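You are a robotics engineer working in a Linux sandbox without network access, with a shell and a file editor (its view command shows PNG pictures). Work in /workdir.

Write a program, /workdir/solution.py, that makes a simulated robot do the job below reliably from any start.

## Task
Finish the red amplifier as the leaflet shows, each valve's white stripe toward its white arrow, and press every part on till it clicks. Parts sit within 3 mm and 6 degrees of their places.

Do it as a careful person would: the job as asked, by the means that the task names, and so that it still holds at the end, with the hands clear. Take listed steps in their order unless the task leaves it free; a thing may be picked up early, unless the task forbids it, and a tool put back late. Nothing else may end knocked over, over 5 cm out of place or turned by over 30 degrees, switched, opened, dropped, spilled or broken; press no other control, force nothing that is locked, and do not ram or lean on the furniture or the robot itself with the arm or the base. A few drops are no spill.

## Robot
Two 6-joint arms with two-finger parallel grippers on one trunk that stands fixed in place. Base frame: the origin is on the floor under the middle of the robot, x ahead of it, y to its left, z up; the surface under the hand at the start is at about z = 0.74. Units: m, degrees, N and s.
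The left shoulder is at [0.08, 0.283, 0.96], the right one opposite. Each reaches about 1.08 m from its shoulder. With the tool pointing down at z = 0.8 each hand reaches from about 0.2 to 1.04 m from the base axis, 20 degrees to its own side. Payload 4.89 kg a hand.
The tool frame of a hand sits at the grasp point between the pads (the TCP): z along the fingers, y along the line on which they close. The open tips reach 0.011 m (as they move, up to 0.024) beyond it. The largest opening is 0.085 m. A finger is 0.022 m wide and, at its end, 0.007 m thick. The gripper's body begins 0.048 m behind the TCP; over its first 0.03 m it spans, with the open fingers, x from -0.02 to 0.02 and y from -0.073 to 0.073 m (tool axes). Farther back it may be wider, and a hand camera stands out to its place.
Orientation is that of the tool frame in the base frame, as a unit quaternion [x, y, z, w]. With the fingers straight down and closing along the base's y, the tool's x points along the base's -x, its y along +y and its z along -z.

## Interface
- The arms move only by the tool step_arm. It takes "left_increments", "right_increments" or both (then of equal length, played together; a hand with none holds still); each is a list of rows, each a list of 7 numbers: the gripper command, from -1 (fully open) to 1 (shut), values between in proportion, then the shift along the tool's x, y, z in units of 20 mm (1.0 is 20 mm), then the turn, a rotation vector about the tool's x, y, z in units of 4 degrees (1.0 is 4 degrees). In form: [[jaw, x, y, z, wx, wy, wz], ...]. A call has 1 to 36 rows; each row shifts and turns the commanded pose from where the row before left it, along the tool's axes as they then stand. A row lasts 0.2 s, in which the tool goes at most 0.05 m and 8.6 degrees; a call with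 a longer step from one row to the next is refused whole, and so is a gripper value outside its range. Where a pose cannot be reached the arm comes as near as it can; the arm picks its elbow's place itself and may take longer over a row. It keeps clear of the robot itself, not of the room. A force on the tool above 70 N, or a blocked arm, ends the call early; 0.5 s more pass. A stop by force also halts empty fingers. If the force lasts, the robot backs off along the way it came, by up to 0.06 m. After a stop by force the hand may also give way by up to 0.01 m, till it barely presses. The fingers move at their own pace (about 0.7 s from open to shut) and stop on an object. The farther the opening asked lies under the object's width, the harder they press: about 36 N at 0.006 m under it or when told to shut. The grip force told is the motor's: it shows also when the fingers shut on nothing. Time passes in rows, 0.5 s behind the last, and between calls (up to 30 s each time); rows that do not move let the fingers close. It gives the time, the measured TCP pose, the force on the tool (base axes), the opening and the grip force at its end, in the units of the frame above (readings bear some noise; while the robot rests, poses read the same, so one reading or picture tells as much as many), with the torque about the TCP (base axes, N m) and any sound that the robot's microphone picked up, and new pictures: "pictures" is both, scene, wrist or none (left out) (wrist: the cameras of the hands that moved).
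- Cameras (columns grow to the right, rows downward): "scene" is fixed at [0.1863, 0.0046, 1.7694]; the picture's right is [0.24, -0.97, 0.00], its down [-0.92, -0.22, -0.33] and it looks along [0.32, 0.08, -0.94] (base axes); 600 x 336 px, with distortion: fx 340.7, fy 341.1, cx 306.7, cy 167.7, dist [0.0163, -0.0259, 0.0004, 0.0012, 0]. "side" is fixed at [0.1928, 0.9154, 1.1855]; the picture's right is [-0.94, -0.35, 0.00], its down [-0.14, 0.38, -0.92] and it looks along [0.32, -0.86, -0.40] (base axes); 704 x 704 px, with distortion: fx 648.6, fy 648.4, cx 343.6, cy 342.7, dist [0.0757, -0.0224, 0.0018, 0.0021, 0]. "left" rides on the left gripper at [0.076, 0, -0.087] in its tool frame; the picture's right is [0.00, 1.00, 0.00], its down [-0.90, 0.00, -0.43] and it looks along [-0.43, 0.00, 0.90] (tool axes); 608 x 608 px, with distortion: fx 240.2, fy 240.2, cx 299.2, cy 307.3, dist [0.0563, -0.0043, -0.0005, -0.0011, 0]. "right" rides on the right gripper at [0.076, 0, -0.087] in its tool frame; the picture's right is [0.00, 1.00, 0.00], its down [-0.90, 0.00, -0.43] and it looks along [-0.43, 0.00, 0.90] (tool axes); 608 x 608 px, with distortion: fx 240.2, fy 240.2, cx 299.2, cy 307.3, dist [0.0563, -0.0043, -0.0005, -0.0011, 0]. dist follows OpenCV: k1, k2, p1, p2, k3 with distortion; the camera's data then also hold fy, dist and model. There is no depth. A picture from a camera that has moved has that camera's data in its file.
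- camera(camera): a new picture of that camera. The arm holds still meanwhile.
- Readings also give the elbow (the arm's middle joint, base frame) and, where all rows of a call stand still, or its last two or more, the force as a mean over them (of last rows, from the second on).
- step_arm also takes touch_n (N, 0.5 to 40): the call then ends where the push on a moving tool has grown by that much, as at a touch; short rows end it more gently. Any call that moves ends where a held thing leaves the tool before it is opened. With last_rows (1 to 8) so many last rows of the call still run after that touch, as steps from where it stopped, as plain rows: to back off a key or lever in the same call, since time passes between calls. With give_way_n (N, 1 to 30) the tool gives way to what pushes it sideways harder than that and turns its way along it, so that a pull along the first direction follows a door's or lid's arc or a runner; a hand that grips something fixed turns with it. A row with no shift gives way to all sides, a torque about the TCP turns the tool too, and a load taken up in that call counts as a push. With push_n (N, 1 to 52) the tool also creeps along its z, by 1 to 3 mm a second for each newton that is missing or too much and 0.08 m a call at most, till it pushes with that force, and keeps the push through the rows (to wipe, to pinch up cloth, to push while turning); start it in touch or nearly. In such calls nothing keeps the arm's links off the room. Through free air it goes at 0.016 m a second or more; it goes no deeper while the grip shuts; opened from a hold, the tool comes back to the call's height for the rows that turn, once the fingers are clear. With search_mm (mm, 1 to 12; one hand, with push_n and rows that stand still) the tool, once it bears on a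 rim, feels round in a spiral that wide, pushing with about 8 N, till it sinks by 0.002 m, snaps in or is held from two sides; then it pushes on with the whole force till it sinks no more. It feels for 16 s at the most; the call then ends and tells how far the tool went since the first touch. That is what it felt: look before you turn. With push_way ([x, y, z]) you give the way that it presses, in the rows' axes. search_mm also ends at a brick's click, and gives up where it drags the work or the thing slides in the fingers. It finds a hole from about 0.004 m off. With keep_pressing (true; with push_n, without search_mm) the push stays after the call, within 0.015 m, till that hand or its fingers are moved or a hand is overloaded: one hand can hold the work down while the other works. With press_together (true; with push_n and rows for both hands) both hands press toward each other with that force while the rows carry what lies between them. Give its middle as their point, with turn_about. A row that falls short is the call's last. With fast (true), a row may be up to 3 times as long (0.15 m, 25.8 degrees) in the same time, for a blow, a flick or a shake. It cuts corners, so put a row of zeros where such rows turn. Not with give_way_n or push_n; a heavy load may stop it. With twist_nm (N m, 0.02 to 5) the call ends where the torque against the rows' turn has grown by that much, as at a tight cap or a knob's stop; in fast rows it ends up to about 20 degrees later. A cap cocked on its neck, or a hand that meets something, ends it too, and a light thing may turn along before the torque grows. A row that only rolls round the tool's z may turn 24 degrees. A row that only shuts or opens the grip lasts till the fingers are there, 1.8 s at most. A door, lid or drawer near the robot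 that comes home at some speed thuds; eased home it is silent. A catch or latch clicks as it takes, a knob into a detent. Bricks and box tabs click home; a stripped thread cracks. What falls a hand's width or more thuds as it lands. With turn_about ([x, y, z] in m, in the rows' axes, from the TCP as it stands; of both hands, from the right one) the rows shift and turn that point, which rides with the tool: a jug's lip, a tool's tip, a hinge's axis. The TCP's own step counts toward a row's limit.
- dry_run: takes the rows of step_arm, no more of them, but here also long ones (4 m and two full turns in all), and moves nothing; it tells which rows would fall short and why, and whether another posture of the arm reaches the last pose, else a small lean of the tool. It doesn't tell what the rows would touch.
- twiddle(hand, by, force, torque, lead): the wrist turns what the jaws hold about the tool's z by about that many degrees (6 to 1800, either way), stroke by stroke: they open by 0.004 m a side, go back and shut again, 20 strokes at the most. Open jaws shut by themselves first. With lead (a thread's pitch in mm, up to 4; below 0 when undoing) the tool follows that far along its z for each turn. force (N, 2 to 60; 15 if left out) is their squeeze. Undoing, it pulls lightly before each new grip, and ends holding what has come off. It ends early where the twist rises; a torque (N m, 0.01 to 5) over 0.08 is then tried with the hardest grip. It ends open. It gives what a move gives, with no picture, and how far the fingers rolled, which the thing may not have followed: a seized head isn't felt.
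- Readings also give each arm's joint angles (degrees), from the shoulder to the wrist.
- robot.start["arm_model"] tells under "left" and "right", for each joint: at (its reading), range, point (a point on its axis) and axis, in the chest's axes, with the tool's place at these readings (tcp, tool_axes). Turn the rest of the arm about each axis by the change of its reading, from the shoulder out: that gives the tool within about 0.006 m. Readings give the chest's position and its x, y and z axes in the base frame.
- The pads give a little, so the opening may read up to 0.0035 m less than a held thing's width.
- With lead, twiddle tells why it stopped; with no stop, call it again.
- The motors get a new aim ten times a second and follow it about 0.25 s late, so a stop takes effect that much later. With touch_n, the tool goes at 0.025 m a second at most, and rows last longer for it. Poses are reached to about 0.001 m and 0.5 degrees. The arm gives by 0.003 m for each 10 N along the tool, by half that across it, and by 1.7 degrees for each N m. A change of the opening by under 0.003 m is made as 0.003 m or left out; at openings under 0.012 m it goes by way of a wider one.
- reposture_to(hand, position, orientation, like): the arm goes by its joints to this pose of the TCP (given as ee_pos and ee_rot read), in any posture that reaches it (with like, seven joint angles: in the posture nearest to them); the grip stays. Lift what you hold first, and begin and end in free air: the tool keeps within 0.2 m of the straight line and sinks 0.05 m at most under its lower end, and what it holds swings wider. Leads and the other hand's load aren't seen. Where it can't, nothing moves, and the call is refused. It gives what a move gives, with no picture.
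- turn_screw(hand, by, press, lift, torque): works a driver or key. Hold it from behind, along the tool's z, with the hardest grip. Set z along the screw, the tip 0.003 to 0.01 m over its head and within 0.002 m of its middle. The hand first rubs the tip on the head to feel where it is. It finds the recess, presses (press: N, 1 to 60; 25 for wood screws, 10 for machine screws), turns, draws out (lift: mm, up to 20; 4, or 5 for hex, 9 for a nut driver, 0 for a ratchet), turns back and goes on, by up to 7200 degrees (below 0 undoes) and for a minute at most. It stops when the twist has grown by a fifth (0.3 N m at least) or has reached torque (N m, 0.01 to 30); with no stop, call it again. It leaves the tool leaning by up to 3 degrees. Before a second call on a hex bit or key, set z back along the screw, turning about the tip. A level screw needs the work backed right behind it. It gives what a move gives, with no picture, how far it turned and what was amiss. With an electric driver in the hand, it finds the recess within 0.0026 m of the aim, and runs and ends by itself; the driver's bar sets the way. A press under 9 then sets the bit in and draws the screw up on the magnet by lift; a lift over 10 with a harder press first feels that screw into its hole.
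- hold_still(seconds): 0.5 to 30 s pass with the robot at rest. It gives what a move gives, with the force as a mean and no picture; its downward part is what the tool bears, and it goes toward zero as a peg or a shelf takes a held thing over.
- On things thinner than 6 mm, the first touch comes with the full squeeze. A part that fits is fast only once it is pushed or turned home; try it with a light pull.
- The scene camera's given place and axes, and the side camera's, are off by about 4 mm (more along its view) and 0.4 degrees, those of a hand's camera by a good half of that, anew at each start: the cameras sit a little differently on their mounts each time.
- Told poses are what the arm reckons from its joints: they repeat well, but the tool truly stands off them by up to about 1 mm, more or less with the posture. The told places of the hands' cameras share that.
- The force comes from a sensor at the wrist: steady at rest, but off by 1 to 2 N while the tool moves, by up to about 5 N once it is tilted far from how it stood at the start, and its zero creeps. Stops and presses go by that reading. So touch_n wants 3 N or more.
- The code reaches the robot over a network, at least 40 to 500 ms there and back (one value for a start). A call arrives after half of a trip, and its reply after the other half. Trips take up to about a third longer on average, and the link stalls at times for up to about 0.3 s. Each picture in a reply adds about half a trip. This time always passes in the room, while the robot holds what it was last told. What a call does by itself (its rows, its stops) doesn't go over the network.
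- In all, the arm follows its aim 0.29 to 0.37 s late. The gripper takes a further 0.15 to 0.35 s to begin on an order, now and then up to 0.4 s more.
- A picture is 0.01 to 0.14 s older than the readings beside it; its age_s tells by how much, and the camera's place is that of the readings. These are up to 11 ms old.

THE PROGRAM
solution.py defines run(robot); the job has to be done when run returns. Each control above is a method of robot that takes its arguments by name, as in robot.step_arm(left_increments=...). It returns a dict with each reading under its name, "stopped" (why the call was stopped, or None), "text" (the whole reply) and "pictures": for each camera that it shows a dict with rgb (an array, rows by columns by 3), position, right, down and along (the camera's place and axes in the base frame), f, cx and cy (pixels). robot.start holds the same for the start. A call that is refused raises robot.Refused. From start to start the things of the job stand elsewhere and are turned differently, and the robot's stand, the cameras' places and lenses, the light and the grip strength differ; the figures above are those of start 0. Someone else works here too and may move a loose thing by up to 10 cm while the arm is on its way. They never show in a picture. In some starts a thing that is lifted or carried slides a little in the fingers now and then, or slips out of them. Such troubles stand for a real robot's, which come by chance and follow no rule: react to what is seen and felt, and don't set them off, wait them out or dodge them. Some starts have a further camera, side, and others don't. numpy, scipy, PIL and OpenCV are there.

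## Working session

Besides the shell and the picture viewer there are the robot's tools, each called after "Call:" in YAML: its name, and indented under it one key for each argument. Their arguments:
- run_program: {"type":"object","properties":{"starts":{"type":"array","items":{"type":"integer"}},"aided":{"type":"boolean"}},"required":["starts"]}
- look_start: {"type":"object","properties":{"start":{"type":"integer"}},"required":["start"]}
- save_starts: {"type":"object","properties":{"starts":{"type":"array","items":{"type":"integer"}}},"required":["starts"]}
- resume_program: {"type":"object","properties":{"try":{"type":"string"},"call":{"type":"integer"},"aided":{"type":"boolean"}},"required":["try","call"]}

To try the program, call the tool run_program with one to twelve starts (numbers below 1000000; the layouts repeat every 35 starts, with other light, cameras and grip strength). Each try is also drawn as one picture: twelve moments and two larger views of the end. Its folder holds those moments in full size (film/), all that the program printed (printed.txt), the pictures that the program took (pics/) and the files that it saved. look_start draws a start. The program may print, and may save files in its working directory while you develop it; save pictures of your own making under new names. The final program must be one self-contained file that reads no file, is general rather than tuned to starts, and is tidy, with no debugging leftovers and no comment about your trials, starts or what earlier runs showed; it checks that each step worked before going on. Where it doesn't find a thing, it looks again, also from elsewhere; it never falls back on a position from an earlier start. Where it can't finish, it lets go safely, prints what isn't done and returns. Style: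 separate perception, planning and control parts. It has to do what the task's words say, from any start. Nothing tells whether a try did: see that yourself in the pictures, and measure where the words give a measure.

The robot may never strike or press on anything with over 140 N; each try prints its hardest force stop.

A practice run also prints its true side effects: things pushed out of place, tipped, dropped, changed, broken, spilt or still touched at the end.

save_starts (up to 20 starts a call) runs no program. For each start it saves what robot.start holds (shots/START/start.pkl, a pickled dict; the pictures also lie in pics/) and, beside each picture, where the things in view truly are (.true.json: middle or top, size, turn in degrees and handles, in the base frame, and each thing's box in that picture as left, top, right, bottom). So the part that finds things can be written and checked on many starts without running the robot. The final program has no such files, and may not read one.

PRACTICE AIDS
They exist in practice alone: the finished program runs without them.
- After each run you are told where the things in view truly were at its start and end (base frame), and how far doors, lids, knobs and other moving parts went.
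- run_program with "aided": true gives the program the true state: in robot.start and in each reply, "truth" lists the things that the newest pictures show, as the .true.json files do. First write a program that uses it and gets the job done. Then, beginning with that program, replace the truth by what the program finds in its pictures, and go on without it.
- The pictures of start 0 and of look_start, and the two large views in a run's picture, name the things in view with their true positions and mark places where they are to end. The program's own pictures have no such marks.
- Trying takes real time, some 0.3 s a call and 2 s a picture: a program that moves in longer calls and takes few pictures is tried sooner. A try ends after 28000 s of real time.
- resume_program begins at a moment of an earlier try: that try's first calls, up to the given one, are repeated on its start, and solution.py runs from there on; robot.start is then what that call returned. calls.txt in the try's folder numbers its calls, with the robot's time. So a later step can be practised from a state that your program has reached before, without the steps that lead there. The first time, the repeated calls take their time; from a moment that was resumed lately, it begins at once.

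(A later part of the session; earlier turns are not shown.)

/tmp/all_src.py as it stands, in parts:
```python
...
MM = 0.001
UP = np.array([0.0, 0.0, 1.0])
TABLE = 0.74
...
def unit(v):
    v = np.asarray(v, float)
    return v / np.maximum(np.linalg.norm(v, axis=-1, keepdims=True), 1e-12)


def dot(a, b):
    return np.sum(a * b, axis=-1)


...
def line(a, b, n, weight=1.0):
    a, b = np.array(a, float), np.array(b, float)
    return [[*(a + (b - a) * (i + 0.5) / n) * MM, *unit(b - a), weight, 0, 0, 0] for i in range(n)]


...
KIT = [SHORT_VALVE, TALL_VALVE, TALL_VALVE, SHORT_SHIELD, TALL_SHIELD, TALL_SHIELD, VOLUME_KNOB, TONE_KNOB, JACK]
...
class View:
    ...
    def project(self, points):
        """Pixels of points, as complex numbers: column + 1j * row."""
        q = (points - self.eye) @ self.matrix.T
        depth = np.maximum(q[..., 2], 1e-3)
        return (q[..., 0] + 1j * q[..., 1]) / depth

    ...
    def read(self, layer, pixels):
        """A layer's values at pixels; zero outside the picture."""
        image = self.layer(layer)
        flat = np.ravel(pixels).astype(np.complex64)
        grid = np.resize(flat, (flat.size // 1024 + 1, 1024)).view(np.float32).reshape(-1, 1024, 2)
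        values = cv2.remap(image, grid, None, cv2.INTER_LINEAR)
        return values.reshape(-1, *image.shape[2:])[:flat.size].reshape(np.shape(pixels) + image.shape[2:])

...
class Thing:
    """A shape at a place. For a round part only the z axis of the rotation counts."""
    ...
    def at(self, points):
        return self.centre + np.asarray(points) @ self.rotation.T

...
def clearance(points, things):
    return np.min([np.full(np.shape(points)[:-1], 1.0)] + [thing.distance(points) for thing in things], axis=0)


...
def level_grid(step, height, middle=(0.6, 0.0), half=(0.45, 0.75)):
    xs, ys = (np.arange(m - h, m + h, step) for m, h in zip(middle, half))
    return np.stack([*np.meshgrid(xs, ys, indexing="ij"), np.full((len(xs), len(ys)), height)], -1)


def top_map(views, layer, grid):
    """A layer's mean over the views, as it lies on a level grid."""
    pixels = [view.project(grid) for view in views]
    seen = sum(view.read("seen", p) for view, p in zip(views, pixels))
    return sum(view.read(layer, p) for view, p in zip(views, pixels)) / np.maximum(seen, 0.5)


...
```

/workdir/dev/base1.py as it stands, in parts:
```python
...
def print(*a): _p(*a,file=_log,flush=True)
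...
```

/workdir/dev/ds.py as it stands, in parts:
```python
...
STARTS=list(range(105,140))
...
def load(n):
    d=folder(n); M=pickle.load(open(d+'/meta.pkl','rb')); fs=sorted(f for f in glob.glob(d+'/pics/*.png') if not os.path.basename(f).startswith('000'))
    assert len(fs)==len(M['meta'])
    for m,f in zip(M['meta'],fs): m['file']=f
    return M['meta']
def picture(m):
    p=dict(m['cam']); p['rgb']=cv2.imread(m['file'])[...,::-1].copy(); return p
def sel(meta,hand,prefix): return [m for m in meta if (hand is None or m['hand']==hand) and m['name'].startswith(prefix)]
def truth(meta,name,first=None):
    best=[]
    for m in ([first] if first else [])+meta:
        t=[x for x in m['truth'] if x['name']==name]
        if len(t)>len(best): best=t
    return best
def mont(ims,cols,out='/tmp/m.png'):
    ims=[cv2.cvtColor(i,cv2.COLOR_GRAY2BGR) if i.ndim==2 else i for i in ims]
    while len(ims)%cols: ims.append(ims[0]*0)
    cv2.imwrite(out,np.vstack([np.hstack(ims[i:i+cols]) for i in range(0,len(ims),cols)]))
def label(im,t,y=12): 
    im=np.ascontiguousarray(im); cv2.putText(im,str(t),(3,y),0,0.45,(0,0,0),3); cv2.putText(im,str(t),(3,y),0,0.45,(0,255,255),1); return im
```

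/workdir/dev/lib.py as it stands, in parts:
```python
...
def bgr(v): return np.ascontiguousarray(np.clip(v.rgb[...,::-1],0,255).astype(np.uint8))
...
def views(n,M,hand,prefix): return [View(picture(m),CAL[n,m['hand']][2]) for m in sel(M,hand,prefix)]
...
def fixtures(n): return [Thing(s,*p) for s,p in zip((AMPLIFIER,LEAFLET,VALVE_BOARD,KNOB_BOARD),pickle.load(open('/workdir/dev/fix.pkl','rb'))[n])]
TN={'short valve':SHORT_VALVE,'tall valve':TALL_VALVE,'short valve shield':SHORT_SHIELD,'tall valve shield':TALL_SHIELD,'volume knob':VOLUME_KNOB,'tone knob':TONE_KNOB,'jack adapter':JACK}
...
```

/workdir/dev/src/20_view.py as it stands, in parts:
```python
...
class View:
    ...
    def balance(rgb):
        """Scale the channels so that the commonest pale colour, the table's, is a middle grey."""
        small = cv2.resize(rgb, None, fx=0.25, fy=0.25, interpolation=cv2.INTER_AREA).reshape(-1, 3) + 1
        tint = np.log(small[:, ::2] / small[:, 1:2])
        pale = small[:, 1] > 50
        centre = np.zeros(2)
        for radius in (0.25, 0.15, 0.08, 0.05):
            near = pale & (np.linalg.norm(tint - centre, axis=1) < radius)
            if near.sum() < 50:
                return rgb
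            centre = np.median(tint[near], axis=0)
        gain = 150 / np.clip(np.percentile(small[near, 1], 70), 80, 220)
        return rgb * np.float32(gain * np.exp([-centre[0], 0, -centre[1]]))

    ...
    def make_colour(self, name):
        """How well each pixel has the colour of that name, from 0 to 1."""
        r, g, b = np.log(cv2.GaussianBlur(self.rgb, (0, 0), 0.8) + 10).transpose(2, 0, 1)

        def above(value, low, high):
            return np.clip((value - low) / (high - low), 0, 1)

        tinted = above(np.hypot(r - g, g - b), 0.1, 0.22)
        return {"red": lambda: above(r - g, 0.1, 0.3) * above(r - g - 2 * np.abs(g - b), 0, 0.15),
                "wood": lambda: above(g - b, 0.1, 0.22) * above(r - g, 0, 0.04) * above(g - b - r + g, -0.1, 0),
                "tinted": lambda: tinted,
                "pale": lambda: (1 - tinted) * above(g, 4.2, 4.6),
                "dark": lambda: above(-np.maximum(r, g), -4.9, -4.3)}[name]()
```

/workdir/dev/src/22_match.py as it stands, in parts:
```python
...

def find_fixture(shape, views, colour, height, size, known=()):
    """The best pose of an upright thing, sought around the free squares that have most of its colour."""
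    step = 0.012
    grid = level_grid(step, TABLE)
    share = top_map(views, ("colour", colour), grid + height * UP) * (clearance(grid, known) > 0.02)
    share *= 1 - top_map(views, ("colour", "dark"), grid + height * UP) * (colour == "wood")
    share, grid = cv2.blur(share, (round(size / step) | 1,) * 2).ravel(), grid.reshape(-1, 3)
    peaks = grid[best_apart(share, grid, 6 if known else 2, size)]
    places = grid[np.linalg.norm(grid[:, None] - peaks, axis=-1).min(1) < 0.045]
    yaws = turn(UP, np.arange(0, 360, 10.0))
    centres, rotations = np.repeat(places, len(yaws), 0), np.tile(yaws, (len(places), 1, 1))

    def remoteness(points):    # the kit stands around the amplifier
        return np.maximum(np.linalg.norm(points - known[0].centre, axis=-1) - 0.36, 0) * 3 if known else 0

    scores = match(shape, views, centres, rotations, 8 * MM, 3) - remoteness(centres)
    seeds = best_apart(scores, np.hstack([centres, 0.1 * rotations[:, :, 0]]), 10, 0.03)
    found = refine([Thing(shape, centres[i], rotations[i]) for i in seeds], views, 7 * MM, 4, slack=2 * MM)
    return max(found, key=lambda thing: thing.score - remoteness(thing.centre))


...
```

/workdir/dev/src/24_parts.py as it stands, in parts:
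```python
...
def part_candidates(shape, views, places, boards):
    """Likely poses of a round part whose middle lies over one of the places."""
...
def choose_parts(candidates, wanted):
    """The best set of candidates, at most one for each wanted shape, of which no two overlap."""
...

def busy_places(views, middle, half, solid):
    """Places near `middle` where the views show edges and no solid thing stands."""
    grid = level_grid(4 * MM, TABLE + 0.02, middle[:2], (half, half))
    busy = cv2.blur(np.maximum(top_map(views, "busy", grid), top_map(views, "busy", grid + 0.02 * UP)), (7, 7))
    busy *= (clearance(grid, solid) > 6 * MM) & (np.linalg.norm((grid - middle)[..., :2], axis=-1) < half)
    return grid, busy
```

```bash
cd /workdir/dev; cat ds.py lib.py base1.py d1.py t8.py t9.py
```

```text
import glob,pickle,cv2,numpy as np,os
np.set_printoptions(precision=4,suppress=True,linewidth=200)
STARTS=list(range(105,140))
def folder(n): return sorted(glob.glob(f'/workdir/runs/01[4-7]_start{n}'))[-1]
def load(n):
    d=folder(n); M=pickle.load(open(d+'/meta.pkl','rb')); fs=sorted(f for f in glob.glob(d+'/pics/*.png') if not os.path.basename(f).startswith('000'))
    assert len(fs)==len(M['meta'])
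    for m,f in zip(M['meta'],fs): m['file']=f
    return M['meta']
def picture(m):
    p=dict(m['cam']); p['rgb']=cv2.imread(m['file'])[...,::-1].copy(); return p
def sel(meta,hand,prefix): return [m for m in meta if (hand is None or m['hand']==hand) and m['name'].startswith(prefix)]
def truth(meta,name,first=None):
    best=[]
    for m in ([first] if first else [])+meta:
        t=[x for x in m['truth'] if x['name']==name]
        if len(t)>len(best): best=t
    return best
def mont(ims,cols,out='/tmp/m.png'):
    ims=[cv2.cvtColor(i,cv2.COLOR_GRAY2BGR) if i.ndim==2 else i for i in ims]
    while len(ims)%cols: ims.append(ims[0]*0)
    cv2.imwrite(out,np.vstack([np.hstack(ims[i:i+cols]) for i in range(0,len(ims),cols)]))
def label(im,t,y=12): 
    im=np.ascontiguousarray(im); cv2.putText(im,str(t),(3,y),0,0.45,(0,0,0),3); cv2.putText(im,str(t),(3,y),0,0.45,(0,255,255),1); return im
import glob
_src=''.join(open(f).read() for f in sorted(glob.glob('/workdir/dev/src/*.py')))
open('/tmp/all_src.py','w').write(_src)
exec(compile(_src,'/tmp/all_src.py','exec'))
from ds import *
import time
def bgr(v): return np.ascontiguousarray(np.clip(v.rgb[...,::-1],0,255).astype(np.uint8))
def show_field(f):
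    h=(np.degrees(np.arctan2(f[...,1],f[...,0]))%360/2).astype(np.uint8); m=np.clip(np.hypot(f[...,0],f[...,1])*255,0,255).astype(np.uint8)
    return cv2.cvtColor(np.dstack([h,h*0+170,m]),cv2.COLOR_HSV2BGR)
CAL=pickle.load(open('/workdir/dev/calib.pkl','rb'))
def views(n,M,hand,prefix): return [View(picture(m),CAL[n,m['hand']][2]) for m in sel(M,hand,prefix)]
def plane(v,o,ex,ey,w,h,res):
    u=np.arange(-w/2,w/2+1e-9,res); t=np.arange(h/2,-h/2-1e-9,-res)
    px=v.project(np.asarray(o)+u[None,:,None]*ex+t[:,None,None]*ey); m=px.real.astype('f4'),px.imag.astype('f4')
    return cv2.remap(v.rgb[...,::-1].copy(),*m,cv2.INTER_CUBIC),cv2.remap(v.valid,*m,cv2.INTER_LINEAR)
def fixtures(n): return [Thing(s,*p) for s,p in zip((AMPLIFIER,LEAFLET,VALVE_BOARD,KNOB_BOARD),pickle.load(open('/workdir/dev/fix.pkl','rb'))[n])]
TN={'short valve':SHORT_VALVE,'tall valve':TALL_VALVE,'short valve shield':SHORT_SHIELD,'tall valve shield':TALL_SHIELD,'volume knob':VOLUME_KNOB,'tone knob':TONE_KNOB,'jack adapter':JACK}
def draw(im,v,t,col=(0,255,0),k=1):
    R=frame(t.axis,v.eye-t.centre+1e-6) if t.shape.radius else t.rotation
    for kind,s in t.shape.marks.items():
        e=(v.eye-t.centre)@R; s=s[s[:,7:]@e>=dot(s[:,:3],s[:,7:])]
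        for p in v.project(t.centre+s[:,:3]@R.T): cv2.circle(im,(int(p.real*k*16+(k-1)*8),int(p.imag*k*16+(k-1)*8)),12,col if kind=='edge' else (255,0,255),-1,cv2.LINE_AA,4)
import numpy as np, cv2, pickle
from scipy.spatial.transform import Rotation as Rot
np.set_printoptions(precision=4, suppress=True, linewidth=200)
_log=open('log.txt','w'); _p=print
def print(*a): _p(*a,file=_log,flush=True)
UP=np.array([0,0,1.])
def unit(v):
    v=np.asarray(v,float); return v/np.linalg.norm(v,axis=-1,keepdims=True)
def turn(axis,deg): return Rot.from_rotvec(unit(axis)*np.radians(deg)).as_matrix()
def Rz(d): return turn(UP,d)
def Rx(d): return turn([1,0,0],d)
def Ry(d): return turn([0,1,0],d)
def frame(z,x):
    z=unit(z); x=unit(np.asarray(x,float)-z*np.dot(x,z)); return np.array([x,np.cross(z,x),z]).T
CAM_P=np.array([0.0757,0,-0.087]); CAM_R=frame([-0.4305,0,0.9026],[0,1,0])
DOWN=frame([0,0,-1],[-1,0,0])
def reach(w): return 0.011+np.sqrt(0.0575**2-(w/2-0.0057)**2)-0.044
def cam_pose(target,along,dist,xhint):
    a=unit(along); d=-unit(np.asarray(xhint,float)-a*np.dot(xhint,a)); Rc=np.array([np.cross(d,a),d,a]).T
    R=Rc@CAM_R.T
    return np.asarray(target)-a*dist-R@CAM_P,R
def wrist(h,p,z):
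    s=1 if h=='left' else -1
    W=p-0.242*z-[0.06,0.42*s,0.96]
    hd=np.arctan2(W[1],W[0])+s*np.arcsin(0.134/np.hypot(W[0],W[1]))
    a=np.array([-np.sin(hd),np.cos(hd),0]); return W,hd,a,unit(np.cross(z,a))
def ik(h,p,R):
    s=1 if h=='left' else -1; z=R[:,2]
    W,hd,a,e=wrist(h,p,z); u=np.array([a[1],-a[0],0]); P=W-0.1*e; r=P@u
    el=np.arccos(np.clip((r*r+P[2]**2-0.425**2-0.392**2)/(2*0.425*0.392),-1,1))
    sh=np.arctan2(r,P[2])-np.arctan2(0.392*np.sin(el),0.425+0.392*np.cos(el))
    return np.degrees([-s*hd,sh,el,sh+el+np.pi/2-np.arctan2(e@u,e[2]),np.arccos(-s*z@a),s*np.arctan2(np.cross(e,R[:,0])@z,-e@R[:,0])])
def with_roll(h,p,z,roll):
    s=1 if h=='left' else -1
    return frame(z,turn(-z,s*roll)@-wrist(h,p,z)[3])
class B:
    def __init__(s,robot):
        s.r=robot; s.last=robot.start; s.jaw={h:(-1 if s.last[h+'_grasp_force']<3 else 1) for h in('left','right')}
        s.cmd={h:s.pose(h) for h in s.jaw}
    def pose(s,h):
        return np.array(s.last[h+'_ee_pos']),Rot.from_quat(s.last[h+'_ee_rot']).as_matrix()
    def play(s,h,poses,**k):
        rows=[]; p,R=s.cmd[h]
        for p1,R1 in poses:
            rows.append([float(x) for x in (s.jaw[h],*(R.T@(p1-p)/0.02),*(Rot.from_matrix(R.T@R1).as_rotvec(degrees=True)/4))]); p,R=p1,R1
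        s.cmd[h]=(p,R)
        for i in range(0,len(rows),36):
            s.last=s.r.step_arm(**{h+'_increments':rows[i:i+36]},**k)
            if 'heard' in s.last['text']: print('   HEARD',s.last.get('heard'),s.last['time_s'])
            if s.last['stopped'] or 'push_n' in k: s.cmd[h]=s.pose(h); break
    def move(s,h,p1,R1=None,step=0.04,ang=8.0,quiet=False,**k):
        p0,R0=s.cmd[h]; p1=np.asarray(p1,float)
        if R1 is None: R1=R0
        q0,q1=ik(h,p0,R0)[5],ik(h,p1,R1)[5]
        n=max(1,int(np.ceil(np.linalg.norm(p1-p0)/step)))
        while True:
            P=[]
            for t in np.arange(1,n+1)/n:
                p=p0+t*(p1-p0); P.append((p,with_roll(h,p,unit(R0[:,2]*(1-t)+t*R1[:,2]),q0+t*(q1-q0))))
            Rs=[R0]+[x[1] for x in P]
            if max(np.degrees(Rot.from_matrix(a.T@b).magnitude()) for a,b in zip(Rs,Rs[1:]))<ang: break
            n+=1
        s.play(h,P,**k)
        p,R=s.pose(h)
        if not quiet: print('move',h,p1,'err',((p-p1)*1000).round(1),Rot.from_matrix(R1.T@R).as_rotvec(degrees=True).round(2),(ik(h,p,R)-np.delete(s.last[h+'_joint angles'],2)).round(1),'q6',round(q1),s.last['stopped'] or '')
    def rel(s,h,d,n=1,**k):
        p,R=s.cmd[h]; s.play(h,[(p+np.asarray(d)*(i+1)/n,R) for i in range(n)],**k)
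    def grip(s,h,w):
        s.jaw[h]=float(np.clip(1-2*w/0.085,-1,1)); s.play(h,[s.cmd[h]])
        print('grip',w,s.last[h+'_gripper_width'],s.last[h+'_grasp_force'])
    def pic(s,h,name):
        r=s.r.camera(camera=h); r['readings']={k:v for k,v in s.last.items() if k!='pictures'}
        pickle.dump(dict(r),open(name+'.pkl','wb'))
        cv2.imwrite(name+'.png',r['pictures'][h]['rgb'][...,::-1]); s.truth=r.get('truth')
        return r
    def brief(s,h,tag=''):
        l=s.last; t=[x for x in l['text'].split('\n') if not x.startswith(('left_','right_','chest','time','left joints','right joints'))]
        print(tag,np.array(l[h+'_ee_pos']),l[h+'_ft_force'],l[h+'_wrist_torque'],l[h+'_gripper_width'],*t)
    def tr(s,name): print([(t['centre'],t['yaw'],t['tilt']) for t in s.truth if t['name']==name])
def run(robot):
    b=B(robot); meta=[]; T={}
    def upd(tr):
        seen={}
        for t in tr or []: seen.setdefault(t['name'],[]).append(t)
        for k,v in seen.items():
            if len(v)>=len(T.get(k,[])): T[k]=v
    upd(robot.start.get('truth'))
    def shot(h,name):
        r=robot.camera(camera=h); p=dict(r['pictures'][h]); p.pop('rgb'); upd(r.get('truth'))
        meta.append(dict(name=name,hand=h,cam=p,truth=r.get('truth'),pose=b.pose(h),cmd=b.cmd[h],t=r.get('time_s')))
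    def clear(h,p,R):
        if 'amplifier leaflet' not in T: return True
        L=T['amplifier leaflet'][0]; Rl=Rz(L['yaw']); c=np.array(L['centre'])
        pts=[([0,s*0.05,0],0.025) for s in(-1,1)]+[([0,s*0.06,-0.05],0.035) for s in(-1,1)]+[([0.08,0,-0.1],0.04),([0,0,-0.13],0.055),([0,0,-0.2],0.07)]
        for q,r in pts:
            w=p+R@np.array(q); l=Rl.T@(w-c)
            if abs(l[0])<0.21+r and w[2]<1.005+r and l[1]>-0.1+(w[2]-0.74)*0.5-r*1.2 and l[1]<0.1+r: return False
        return True
    def ok(h,p,R):
        q=ik(h,p,R); return 8<q[2]<150 and abs(q[5])<172 and 15<q[4]<165
    def view(h,name,target,dist,az=0,lean=0,roll=0):
        d=Rz(az)@np.array([np.sin(np.radians(lean)),0,np.cos(np.radians(lean))])
        R=frame(-d,Rz(roll)@[-1,0,0])
        for extra in np.arange(0,0.2,0.02):
            p=np.asarray(target)+d*(dist+extra)-R@CAM_P
            if clear(h,p,R) and ok(h,p,R): break
        else: print('skip',name); return
        p0,R0=b.cmd[h]
        if not all(clear(h,p0+t*(p-p0),R if t>.5 else R0) for t in np.linspace(0,1,10)):
            b.move(h,[p0[0],p0[1],1.08],quiet=True); b.move(h,[p[0],p[1],1.08],R,quiet=True)
        b.move(h,p,R,step=0.048,ang=8.4); shot(h,name)
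    def park(h):
        p,R=b.cmd[h]; b.move(h,[p[0],p[1],max(p[2],1.0)],quiet=True)
        b.move(h,[0.42,0.48 if h=='left' else -0.48,1.08],DOWN,step=0.048)
    for h,s in(('left',1),('right',-1)):
        for i,(x,y) in enumerate([(0.68,0.2),(0.47,0.25)]):
            b.move(h,[x,s*y,1.10],DOWN,step=0.048); shot(h,f'high{i}')
    park('right')
    A=T['headphone amplifier'][0]; ac=np.array(A['centre'])+Rz(A['yaw'])@[0,-0.02,0]
    def calib(h):
        for i,r in enumerate((0,90,-90)):
            R=frame(-UP,Rz(r)@[-1,0,0]); p=ac+UP*0.11
            while not clear(h,p,R): p=p+UP*0.02
            p=p-R[:,0]*0.03
            b.move(h,p,R,step=0.048,ang=8.4); shot(h,f'amp{i}')
    def close(h,names):
        parts=[(n,i,t) for n in names for i,t in enumerate(T.get(n,[]))]
        while parts:
            parts.sort(key=lambda q:np.linalg.norm(np.array(q[2]['centre'])-b.cmd[h][0])); n,i,t=parts.pop(0)
            c=np.array(t['centre']); c[2]=0.765
            for j,az in enumerate((120,-120)): view(h,f'close|{n}|{i}|{j}',c,0.2,az,22)
    calib('left')
    vb=np.array(T['valve board'][0]['centre'])
    for i,(dx,az,lean) in enumerate([(-0.06,-90,15),(0.06,-90,15),(0.06,90,15),(-0.06,90,15)]): view('left',f'mid{i}',vb+[dx,0,0],0.3,az,lean)
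    close('left',['short valve','tall valve','short valve shield','tall valve shield'])
    park('left')
    b.move('right',[ac[0],ac[1]-0.1,1.05],DOWN,step=0.048)
    calib('right')
    kb=np.array(T['knob board'][0]['centre'])
    for i,az in enumerate((90,-90)): view('right',f'mid{i}',kb,0.3,az,15)
    close('right',['volume knob','tone knob','jack adapter'])
    pickle.dump(dict(meta=meta,start_truth=robot.start.get('truth')),open('meta.pkl','wb'))
from lib import *
out={}
def err(t,T,off=0):
    R=turn(UP,T['yaw']); c=np.array(T['centre'])+R[:,1]*off
    return np.linalg.norm((t.centre-c)[:2])*1000,wrap(bearing_of(t.rotation[:,0])-T['yaw'])
for n in STARTS:
    M=load(n); t=time.time(); hv=views(n,M,None,'high'); m0=sel(M,None,'high1')[0]
    a=find_fixture(AMPLIFIER,hv,'red',0.043,0.17)
    l=find_fixture(LEAFLET,hv,'red',0.035,0.05,[a])
    kb=find_fixture(KNOB_BOARD,hv,'wood',0.012,0.11,[a]); vb=find_fixture(VALVE_BOARD,hv,'wood',0.012,0.13,[a,kb]); 
    E=[(x.score,*err(x,truth(M,k,m0)[0],o)) for x,k,o in((a,'headphone amplifier',0),(l,'amplifier leaflet',-0.0765),(vb,'valve board',0),(kb,'knob board',0))]
    if any(e[1]>3 or e[0]<0.8 for e in E) or abs(E[3][2])>3: print(n,*['| %.2f %4.1f %6.1f'%e for e in E],'t=%.1f'%(time.time()-t))
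    out[n]=[(x.centre,x.rotation) for x in(a,l,vb,kb)]
pickle.dump(out,open('fix.pkl','wb'))
from lib import *
ims=[]
for n in(107,110,118,134):
    M=load(n); a,l,vb,kb=fixtures(n); vs=views(n,M,'left','high')+views(n,M,'left','mid')
    g,b=busy_places(vs,vb.centre,0.28,[a,l]); ims.append(cv2.resize(np.clip(b*500,0,255).astype('u1'),None,fx=3,fy=3,interpolation=0))
    T=[t for k in list(TN)[:4] for t in truth(M,k)]
    print([round(float(b.ravel()[np.linalg.norm(g.reshape(-1,3)[:,:2]-t['centre'][:2],axis=1).argmin()]),2) for t in T],[(b>x).sum() for x in(0.05,0.1,0.15)])
mont(ims,4)
```

View /workdir/start0/pics/000_scene.png

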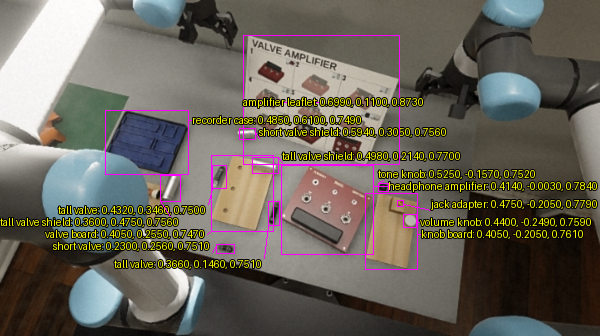

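```bash
cd /workdir/dev; cat > t10.py <<'E'
from lib import *
ims=[]
for n in(118,129,107):
    M=load(n); vs=views(n,M,None,'high')
    g=level_grid(0.003,TABLE)
    px=[v.project(g) for v in vs]
    seen=sum(v.read('seen',p) for v,p in zip(vs,px))
    im=sum(cv2.remap(v.rgb*v.valid[...,None],p.real.astype('f4'),p.imag.astype('f4'),1) for v,p in zip(vs,px))/np.maximum(seen,.5)[...,None]
    w=top_map(vs,('colour','wood'),g)
    ims+=[label(np.clip(im[::-1,::-1,::-1],0,255).astype('u1'),n),(w[::-1,::-1]*255).astype('u1')]
mont(ims,2)
E
python t10.py
```

```text
(no output)
```

View /tmp/m.png

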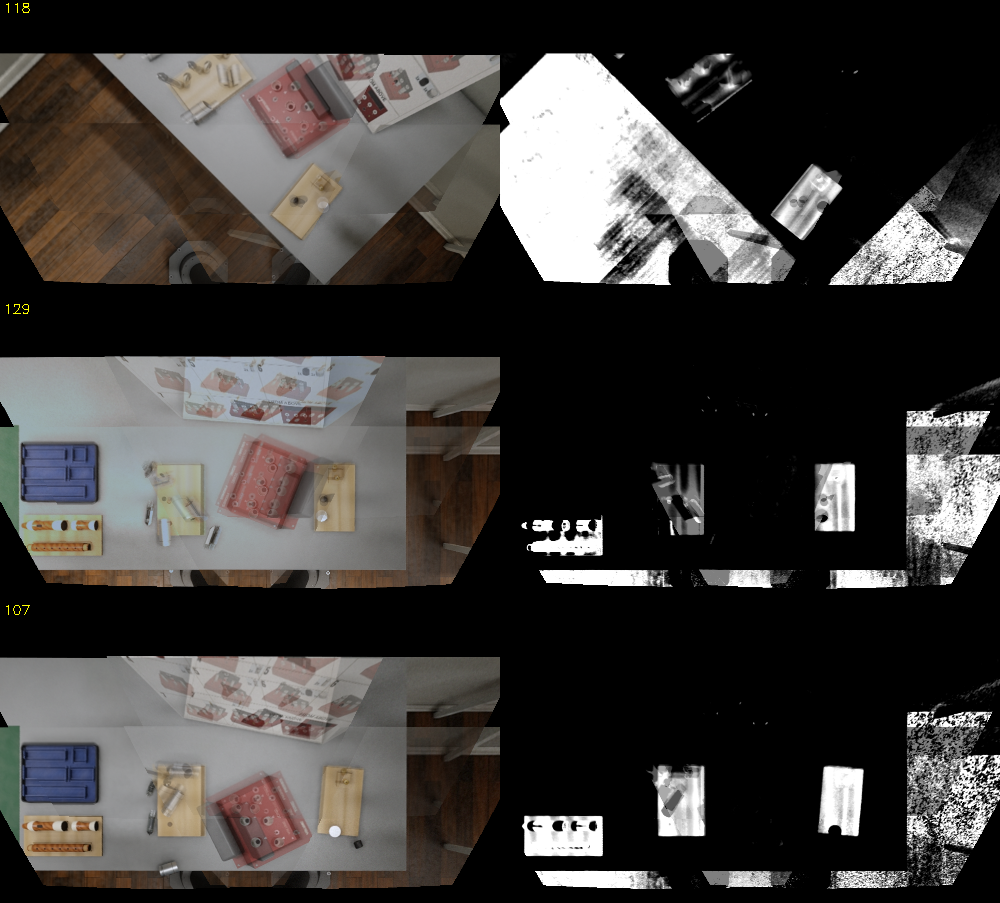

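```bash
cd /workdir/dev; python - <<'E'
import re
s=open('src/20_view.py').read()
s=s.replace('above(g - b, 0.1, 0.22) * above(r - g, 0, 0.04) * above(g - b - r + g, -0.1, 0)','above(g - b, 0.09, 0.18) * above(r - g, -0.1, -0.04) * above(g - b - r + g, -0.1, 0)')
open('src/20_view.py','w').write(s)
s=open('src/22_match.py').read()
s=s.replace('''def find_fixture(shape, views, colour, height, size, known=()):''','''def find_table(views):
    """The table top as a rectangular slab: the outline of the largest pale area."""
    grid = level_grid(0.008, TABLE)
    pale = cv2.morphologyEx(np.uint8(top_map(views, ("colour", "pale"), grid) > 0.6), cv2.MORPH_OPEN, np.ones((3, 3)))
    _, areas, stats, _ = cv2.connectedComponentsWithStats(pale, connectivity=4)
    top = np.float32(grid[areas == 1 + np.argmax(stats[1:, cv2.CC_STAT_AREA])][:, :2])
    return cv2.convexHull(top)[:, 0]


def inside(outline, points):
    """How far points lie inside a convex outline, seen from above."""
    sides = unit(np.roll(outline, -1, 0) - outline)
    inward = np.stack([-sides[:, 1], sides[:, 0]], 1)
    return np.min(points[..., :2] @ inward.T - dot(outline, inward), axis=-1)


def find_fixture(shape, views, table, colour, height, size, known=()):''')
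s=s.replace('''    share *= 1 - top_map(views, ("colour", "dark"), grid + height * UP) * (colour == "wood")
''','''    share *= inside(table, grid) > 0
''')
open('src/22_match.py','w').write(s)
E
cat > t10.py <<'E'
from lib import *
ims=[]
for n in STARTS:
    M=load(n); vs=views(n,M,None,'high')
    g=level_grid(0.006,TABLE)
    px=[v.project(g) for v in vs]
    seen=sum(v.read('seen',p) for v,p in zip(vs,px))
    im=sum(cv2.remap(v.rgb*v.valid[...,None],p.real.astype('f4'),p.imag.astype('f4'),1) for v,p in zip(vs,px))/np.maximum(seen,.5)[...,None]
    T=find_table(vs); im[np.abs(inside(T,g))<0.004]=(0,255,0)
    ims+=[label(np.clip(im[::-1,::-1,::-1],0,255).astype('u1')[20:],n)]
mont(ims,6)
E
python t10.py
sed -i "s/a=find_fixture(AMPLIFIER,hv,/tb=find_table(hv); a=find_fixture(AMPLIFIER,hv,/; s/hv,'/hv,tb,'/g" t8.py; python t8.py
```

```text
118 | 1.18  1.2    0.1 | 0.90  2.5   -1.0 | 0.59  1.5    0.1 | 1.15  1.6    0.4 t=3.4
129 | 1.48  0.7    0.0 | 1.17  0.9   -0.0 | 0.66  0.1    0.1 | 1.26  0.6   -0.3 t=2.9
138 | 1.51  0.9   -0.3 | 1.23  1.6   -0.0 | 1.07  0.7   -0.2 | 1.22  1.1  179.4 t=2.7
```

View /tmp/m.png

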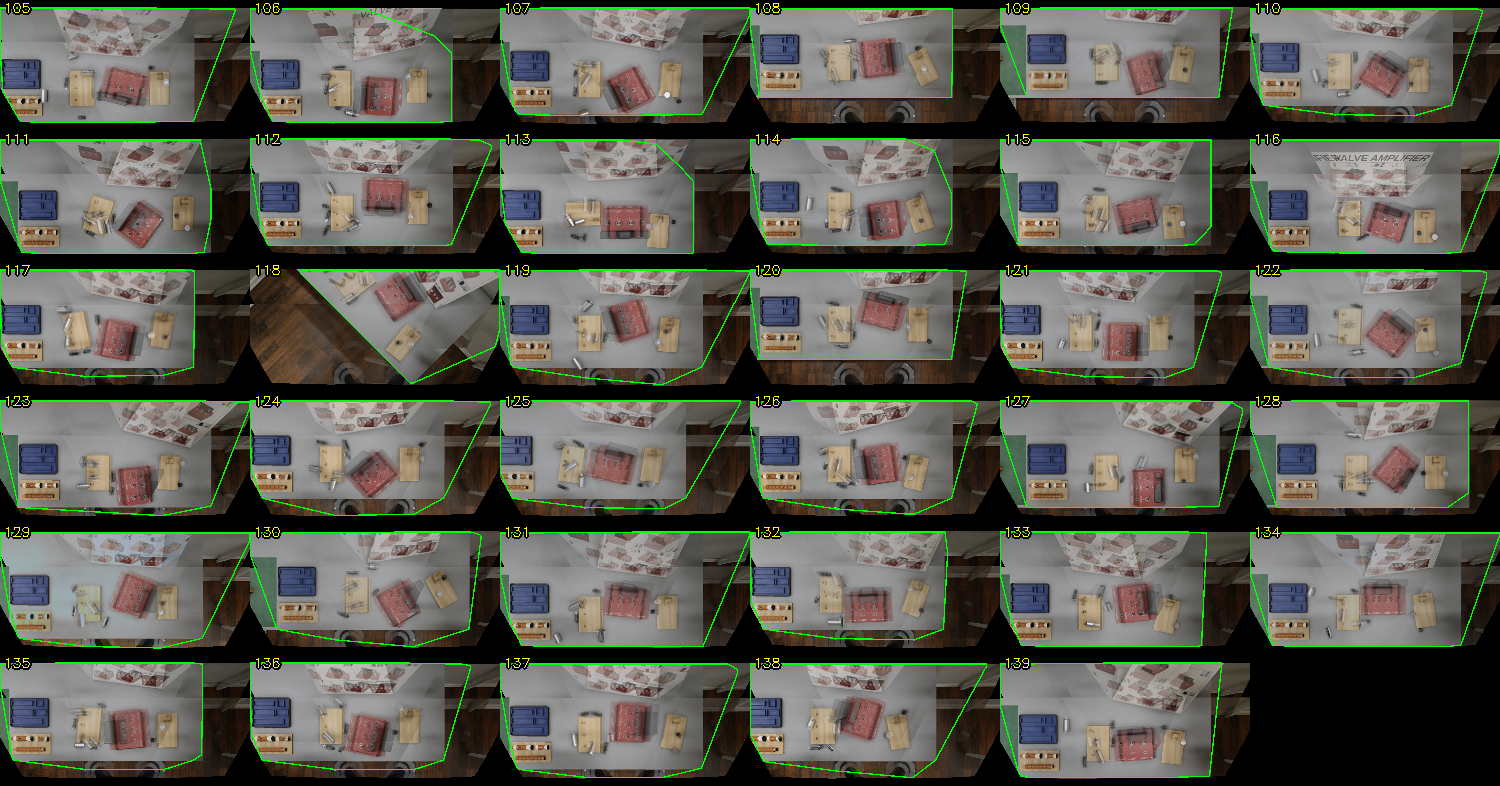

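```bash
cd /workdir/dev; python - <<'E'
s=open('src/24_parts.py').read()
s=s[:s.index('def busy_places')]+'''def busy_places(views, middle, half, solid, table):
    """Places on the table near `middle` where the views show edges and no solid thing stands."""
    grid = level_grid(4 * MM, TABLE + 0.02, middle[:2], (half, half))
    busy = cv2.blur(np.maximum(top_map(views, "busy", grid), top_map(views, "busy", grid + 0.02 * UP)), (7, 7))
    return grid[(busy > 0.09) & (clearance(grid, solid) > 6 * MM) & (inside(table, grid) > 0)
                & (np.linalg.norm((grid - middle)[..., :2], axis=-1) < half)]
'''
open('src/24_parts.py','w').write(s)
E
cat > t11.py <<'E'
from lib import *
import sys
from multiprocessing import Pool
def job(n):
    M=load(n); a,l,vb,kb=fixtures(n); tb=find_table(views(n,M,None,'high')); out=[]; msg=''; t=time.time()
    for hand,b,half,kit in(('left',vb,0.3,KIT[:6]),('right',kb,0.2,KIT[6:8])):
        vs=views(n,M,hand,'high')+views(n,M,hand,'mid'); m0=sel(M,hand,'mid')[0]
        pl=busy_places(vs,b.centre,half,[a,l],tb)
        c=[p for s in dict.fromkeys(kit) for p in part_candidates(s,vs,pl,[vb,kb])]
        ch=choose_parts(c,kit); out+=[(p.shape.name,p.centre,p.rotation,p.score) for p in ch]
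        for k,s in TN.items():
            if s not in kit: continue
            for T in truth(M,k,m0):
                d=[(np.linalg.norm(p.centre-T['centre']),p.score) for p in ch if p.shape is s]
                dc=[(p.score,np.linalg.norm(p.centre-T['centre'])) for p in c if p.shape is s and np.linalg.norm(p.centre-T['centre'])<0.006]
                if not d or min(d)[0]>0.005: msg+=' | %s t%d d%.0f s%.2f (%.2f)'%(s.name,T['tilt'],min(d or [(0,0)])[0]*1000,min(d or [(0,0)])[1],max(dc or [(0,0)])[0])
    print(n,'%.0fs min %.2f'%(time.time()-t,min(o[3] for o in out)),msg,flush=True)
    return out
ns=[int(x) for x in sys.argv[1:]] or STARTS
cv2.setNumThreads(1)
r=dict(zip(ns,Pool(2).map(job,ns,1)))
if len(ns)==35: pickle.dump(r,open('coarse.pkl','wb'))
E
OMP_NUM_THREADS=1 OPENBLAS_NUM_THREADS=1 python t11.py
```

```text
105 24s min 0.51  | tone knob t90 d9 s0.80 (0.71)
106 25s min 0.50  | short valve t90 d240 s0.62 (0.55) | tall valve t90 d148 s0.54 (0.52) | short shield t115 d254 s0.60 (0.00) | tall shield t90 d177 s0.58 (0.69)
107 22s min 0.47  | tall valve t0 d148 s0.65 (0.00)
108 22s min 0.52  | tall valve t90 d210 s0.63 (0.00)
109 25s min 0.51  | short valve t0 d75 s0.66 (0.00) | tall valve t90 d171 s0.59 (0.63) | volume knob t20 d279 s0.60 (0.50)
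110 26s min 0.46  | tall valve t0 d207 s0.46 (0.00) | tall valve t90 d336 s0.46 (0.00)
112 21s min 0.57 
111 24s min 0.53  | short valve t0 d257 s0.53 (0.00)
113 22s min 0.52  | tall valve t0 d160 s0.61 (0.00)
114 24s min 0.51  | short valve t90 d71 s0.56 (0.00) | tall valve t90 d244 s0.53 (0.00)
116 32s min 0.49  | short valve t0 d243 s0.49 (0.00) | tall valve t0 d122 s0.66 (0.00)
115 37s min 0.51  | short valve t0 d149 s0.52 (0.45) | tall valve t0 d258 s0.51 (0.50) | tall valve t90 d266 s0.52 (0.48)
118 20s min 0.35  | short valve t0 d323 s0.44 (0.00) | tall valve t0 d132 s0.35 (0.00) | tall valve t0 d190 s0.35 (0.00) | tall shield t90 d234 s0.60 (0.59)
117 34s min 0.52  | short valve t90 d83 s0.56 (0.51) | tall valve t90 d240 s0.56 (0.54)
119 42s min 0.52  | short valve t90 d236 s0.53 (0.00) | tall valve t0 d129 s0.55 (0.00)
120 35s min 0.55  | tall valve t90 d261 s0.55 (0.00)
121 32s min 0.51  | short valve t90 d363 s0.53 (0.00) | tall valve t0 d137 s0.57 (0.00)
122 32s min 0.53  | tall valve t0 d208 s0.61 (0.00)
123 34s min 0.48  | tall valve t90 d186 s0.53 (0.53)
124 34s min 0.49  | short valve t90 d72 s0.55 (0.00) | tall valve t90 d146 s0.55 (0.50)
125 23s min 0.53  | short valve t0 d221 s0.53 (0.00)
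126 22s min 0.58 
127 20s min 0.53  | tall valve t0 d114 s0.62 (0.00)
128 22s min 0.52  | tall valve t0 d61 s0.60 (0.00)
129 21s min 0.43  | short valve t90 d164 s0.50 (0.00) | tall valve t90 d121 s0.51 (0.00) | tall valve t90 d242 s0.47 (0.44) | short shield t90 d279 s0.46 (0.45)
130 27s min 0.49  | tall valve t90 d233 s0.50 (0.00) | tall valve t90 d242 s0.49 (0.00)
131 21s min 0.45  | tall valve t0 d99 s0.64 (0.00) | tall shield t106 d5 s0.45 (0.45)
132 27s min 0.50  | tall valve t90 d297 s0.53 (0.00)
133 26s min 0.51  | short valve t0 d224 s0.51 (0.00) | tall valve t0 d70 s0.52 (0.00)
134 24s min 0.49  | short valve t90 d292 s0.49 (0.48) | tall valve t0 d216 s0.50 (0.00)
135 25s min 0.51  | short valve t90 d398 s0.51 (0.00) | tall valve t0 d91 s0.53 (0.00)
136 22s min 0.52  | tall valve t90 d158 s0.61 (0.00)
137 25s min 0.51  | tall valve t90 d212 s0.62 (0.00)
138 25s min 0.48  | short valve t90 d338 s0.48 (0.00) | tall valve t90 d281 s0.52 (0.00) | tall valve t0 d305 s0.52 (0.00) | tone knob t32 d6 s0.72 (0.72)
139 24s min 0.52  | short valve t90 d273 s0.62 (0.00) | tall valve t90 d213 s0.61 (0.55)
```

```bash
cd /workdir/dev; cat > t12.py <<'E'
from lib import *
import sys
C=pickle.load(open('coarse.pkl','rb')); SH={s.name:s for s in KIT}
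ims=[]
for n in map(int,sys.argv[1:]):
    M=load(n); vs=views(n,M,'left','mid'); m0=sel(M,'left','mid')[0]
    v=vs[1]; im=cv2.resize(bgr(v),None,fx=2,fy=2,interpolation=cv2.INTER_CUBIC)
    for nm,c,R,s in C[n]:
        t=Thing(SH[nm],c,R,s); p=v.project(t.at(UP*np.array([[-.5],[.5]])*t.shape.length))*2
        cv2.line(im,(int(p[0].real),int(p[0].imag)),(int(p[1].real),int(p[1].imag)),(0,255,0),1); cv2.putText(im,nm[0]+nm.split()[1][0]+'%.2f'%s,(int(p[1].real),int(p[1].imag)),0,0.4,(0,255,0))
    for k in list(TN)[:4]:
        for T in truth(M,k,m0):
            p=v.project(np.array(T['centre']))*2; cv2.circle(im,(int(p.real),int(p.imag)),3,(0,0,255),-1)
    ims.append(label(im[:,200:1016],n))
mont(ims,2)
E
python t12.py 106 110 129 138
```

```text
(no output)
```

View /tmp/m.png

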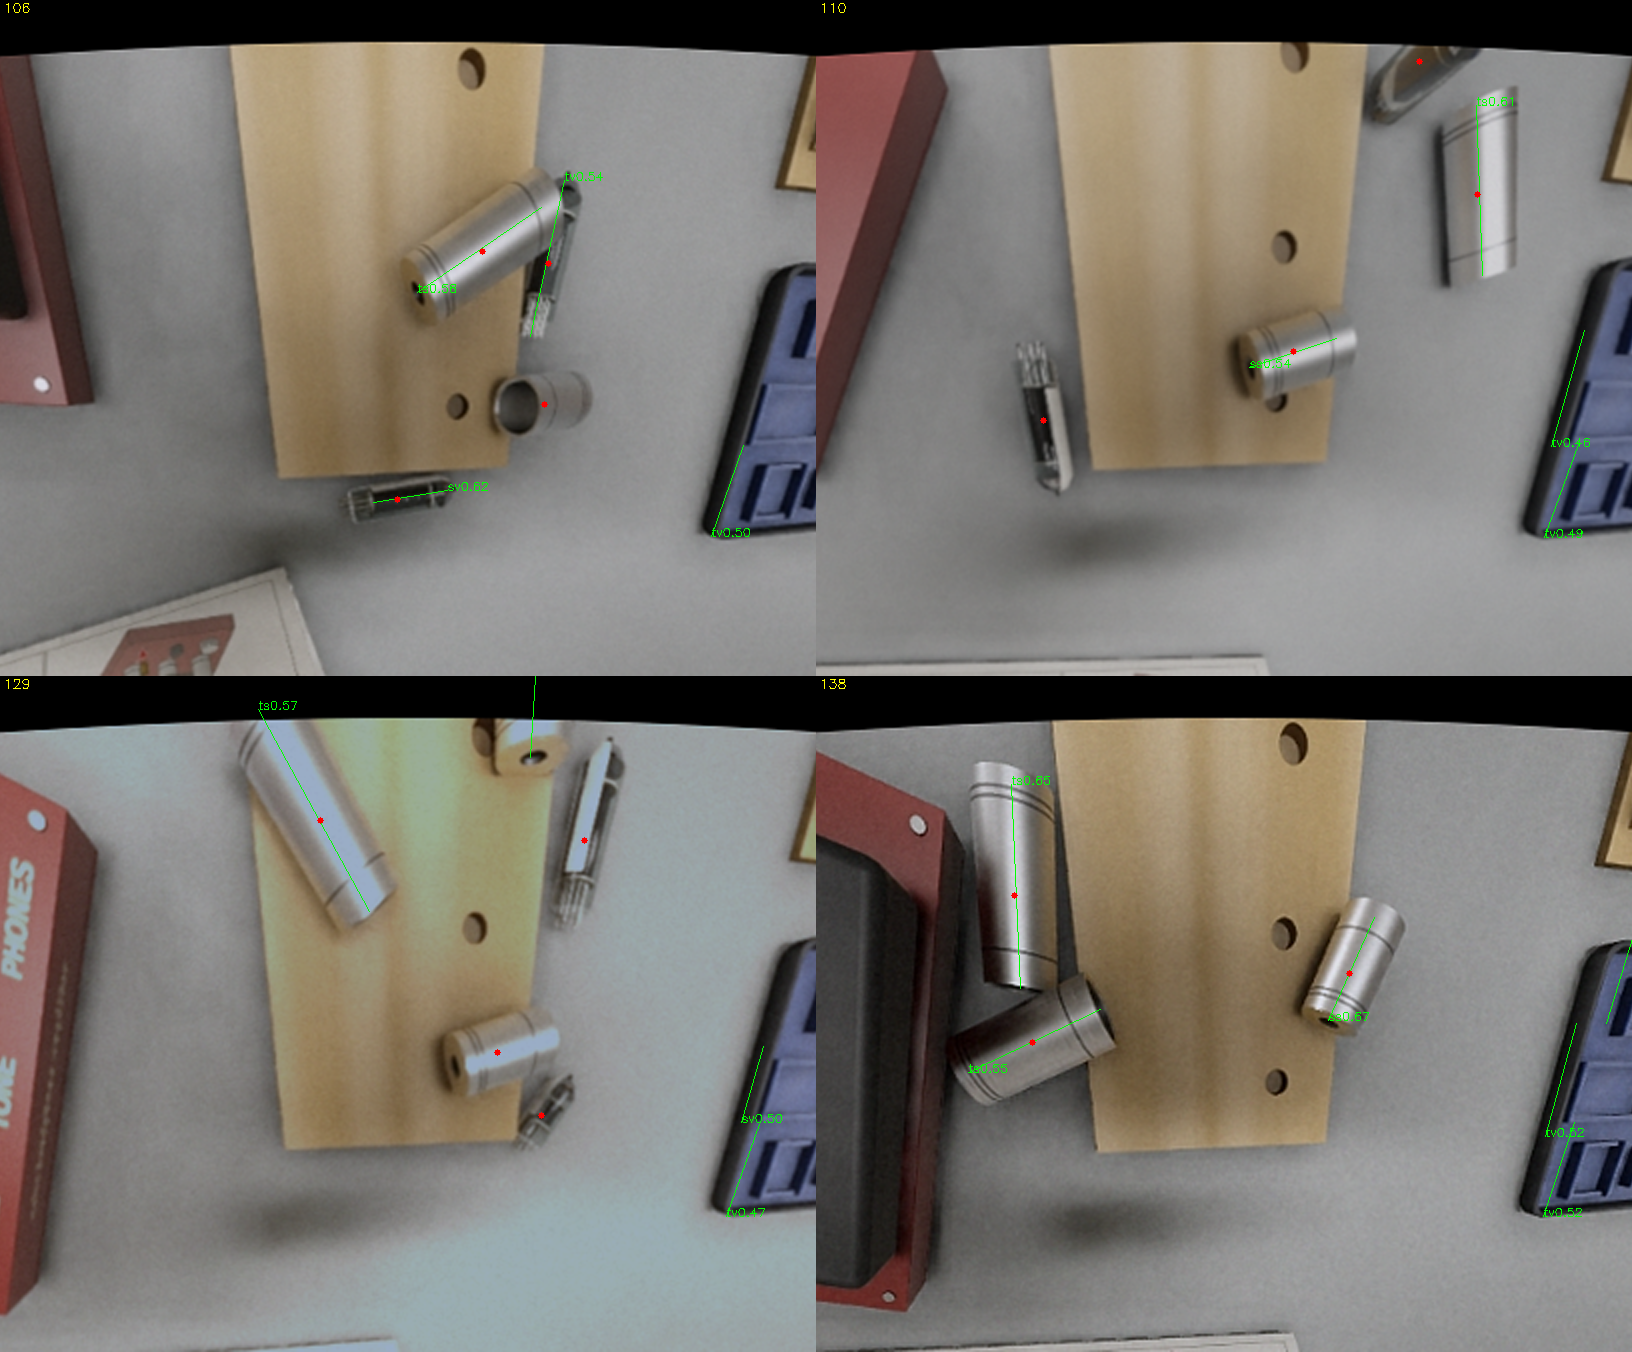

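```bash
cd /workdir/dev; python - <<'E'
s=open('src/20_view.py').read()
s=s.replace('''        return rgb * np.float32(gain * np.exp([-centre[0], 0, -centre[1]]))''','''        gains = np.float32(gain * np.exp([-centre[0], 0, -centre[1]]))
        glare = np.clip((rgb.max(-1, keepdims=True) - 235) / 15, 0, 1)
        return rgb * gains''')
E
python - <<'E'
import sys; sys.path.insert(0,'/workdir/dev')
from ds import *
for n in STARTS:
    M=load(n); o=[]
    for h in('left','right'):
        im=picture(sel(M,h,'mid')[1])['rgb'][:330].reshape(-1,3)
        o.append('%s sat %.2f'%(np.percentile(im,70,axis=0).astype(int),(im.max(1)>250).mean()))
    print(n,*o)
print(truth(M,'tall valve'))
E
```

```text
105 [170 159 138] sat 0.00 [177 159 136] sat 0.00
106 [169 165 150] sat 0.00 [177 172 156] sat 0.00
107 [130 130 120] sat 0.00 [149 138 124] sat 0.00
108 [175 178 173] sat 0.00 [186 182 171] sat 0.01
109 [183 175 159] sat 0.00 [219 196 174] sat 0.07
110 [172 170 166] sat 0.00 [189 186 179] sat 0.01
111 [156 148 134] sat 0.00 [170 153 125] sat 0.00
112 [163 153 144] sat 0.00 [146 141 130] sat 0.00
113 [165 161 152] sat 0.00 [143 134 116] sat 0.00
114 [169 169 165] sat 0.01 [153 145 135] sat 0.00
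115 [177 176 173] sat 0.01 [178 165 147] sat 0.01
116 [167 168 166] sat 0.01 [164 155 146] sat 0.00
117 [164 169 170] sat 0.00 [167 166 151] sat 0.00
118 [186 184 179] sat 0.00 [157 160 156] sat 0.00
119 [140 137 125] sat 0.00 [169 163 141] sat 0.00
120 [176 165 151] sat 0.01 [185 183 168] sat 0.01
121 [156 152 136] sat 0.00 [203 192 169] sat 0.04
122 [175 167 153] sat 0.00 [211 202 186] sat 0.04
123 [137 136 122] sat 0.00 [145 141 123] sat 0.00
124 [148 141 133] sat 0.00 [157 158 149] sat 0.00
125 [206 199 181] sat 0.01 [208 197 173] sat 0.02
126 [145 144 138] sat 0.00 [191 188 175] sat 0.02
127 [160 154 143] sat 0.00 [153 152 138] sat 0.00
128 [156 149 139] sat 0.00 [168 163 144] sat 0.00
129 [254 230 200] sat 0.43 [189 174 149] sat 0.01
130 [167 157 147] sat 0.00 [202 198 177] sat 0.02
131 [186 181 160] sat 0.00 [180 178 158] sat 0.00
132 [186 175 159] sat 0.00 [173 158 138] sat 0.00
133 [176 171 158] sat 0.00 [189 180 159] sat 0.01
134 [181 175 164] sat 0.00 [209 199 181] sat 0.02
135 [178 165 144] sat 0.00 [183 171 147] sat 0.01
136 [151 143 134] sat 0.00 [167 160 144] sat 0.00
137 [161 158 145] sat 0.00 [165 155 132] sat 0.00
138 [167 163 151] sat 0.00 [196 185 160] sat 0.02
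139 [189 187 184] sat 0.01 [166 156 144] sat 0.00
[{'name': 'tall valve', 'centre': [0.415, 0.068, 0.75], 'size': [0.021, 0.021, 0.071], 'yaw': -92.0, 'tilt': 90, 'foot_top_z': [0.737, 0.763]}, {'name': 'tall valve', 'centre': [0.288, 0.239, 0.75], 'size': [0.021, 0.021, 0.071], 'yaw': 5.0, 'tilt': 90, 'foot_top_z': [0.74, 0.761]}]
```

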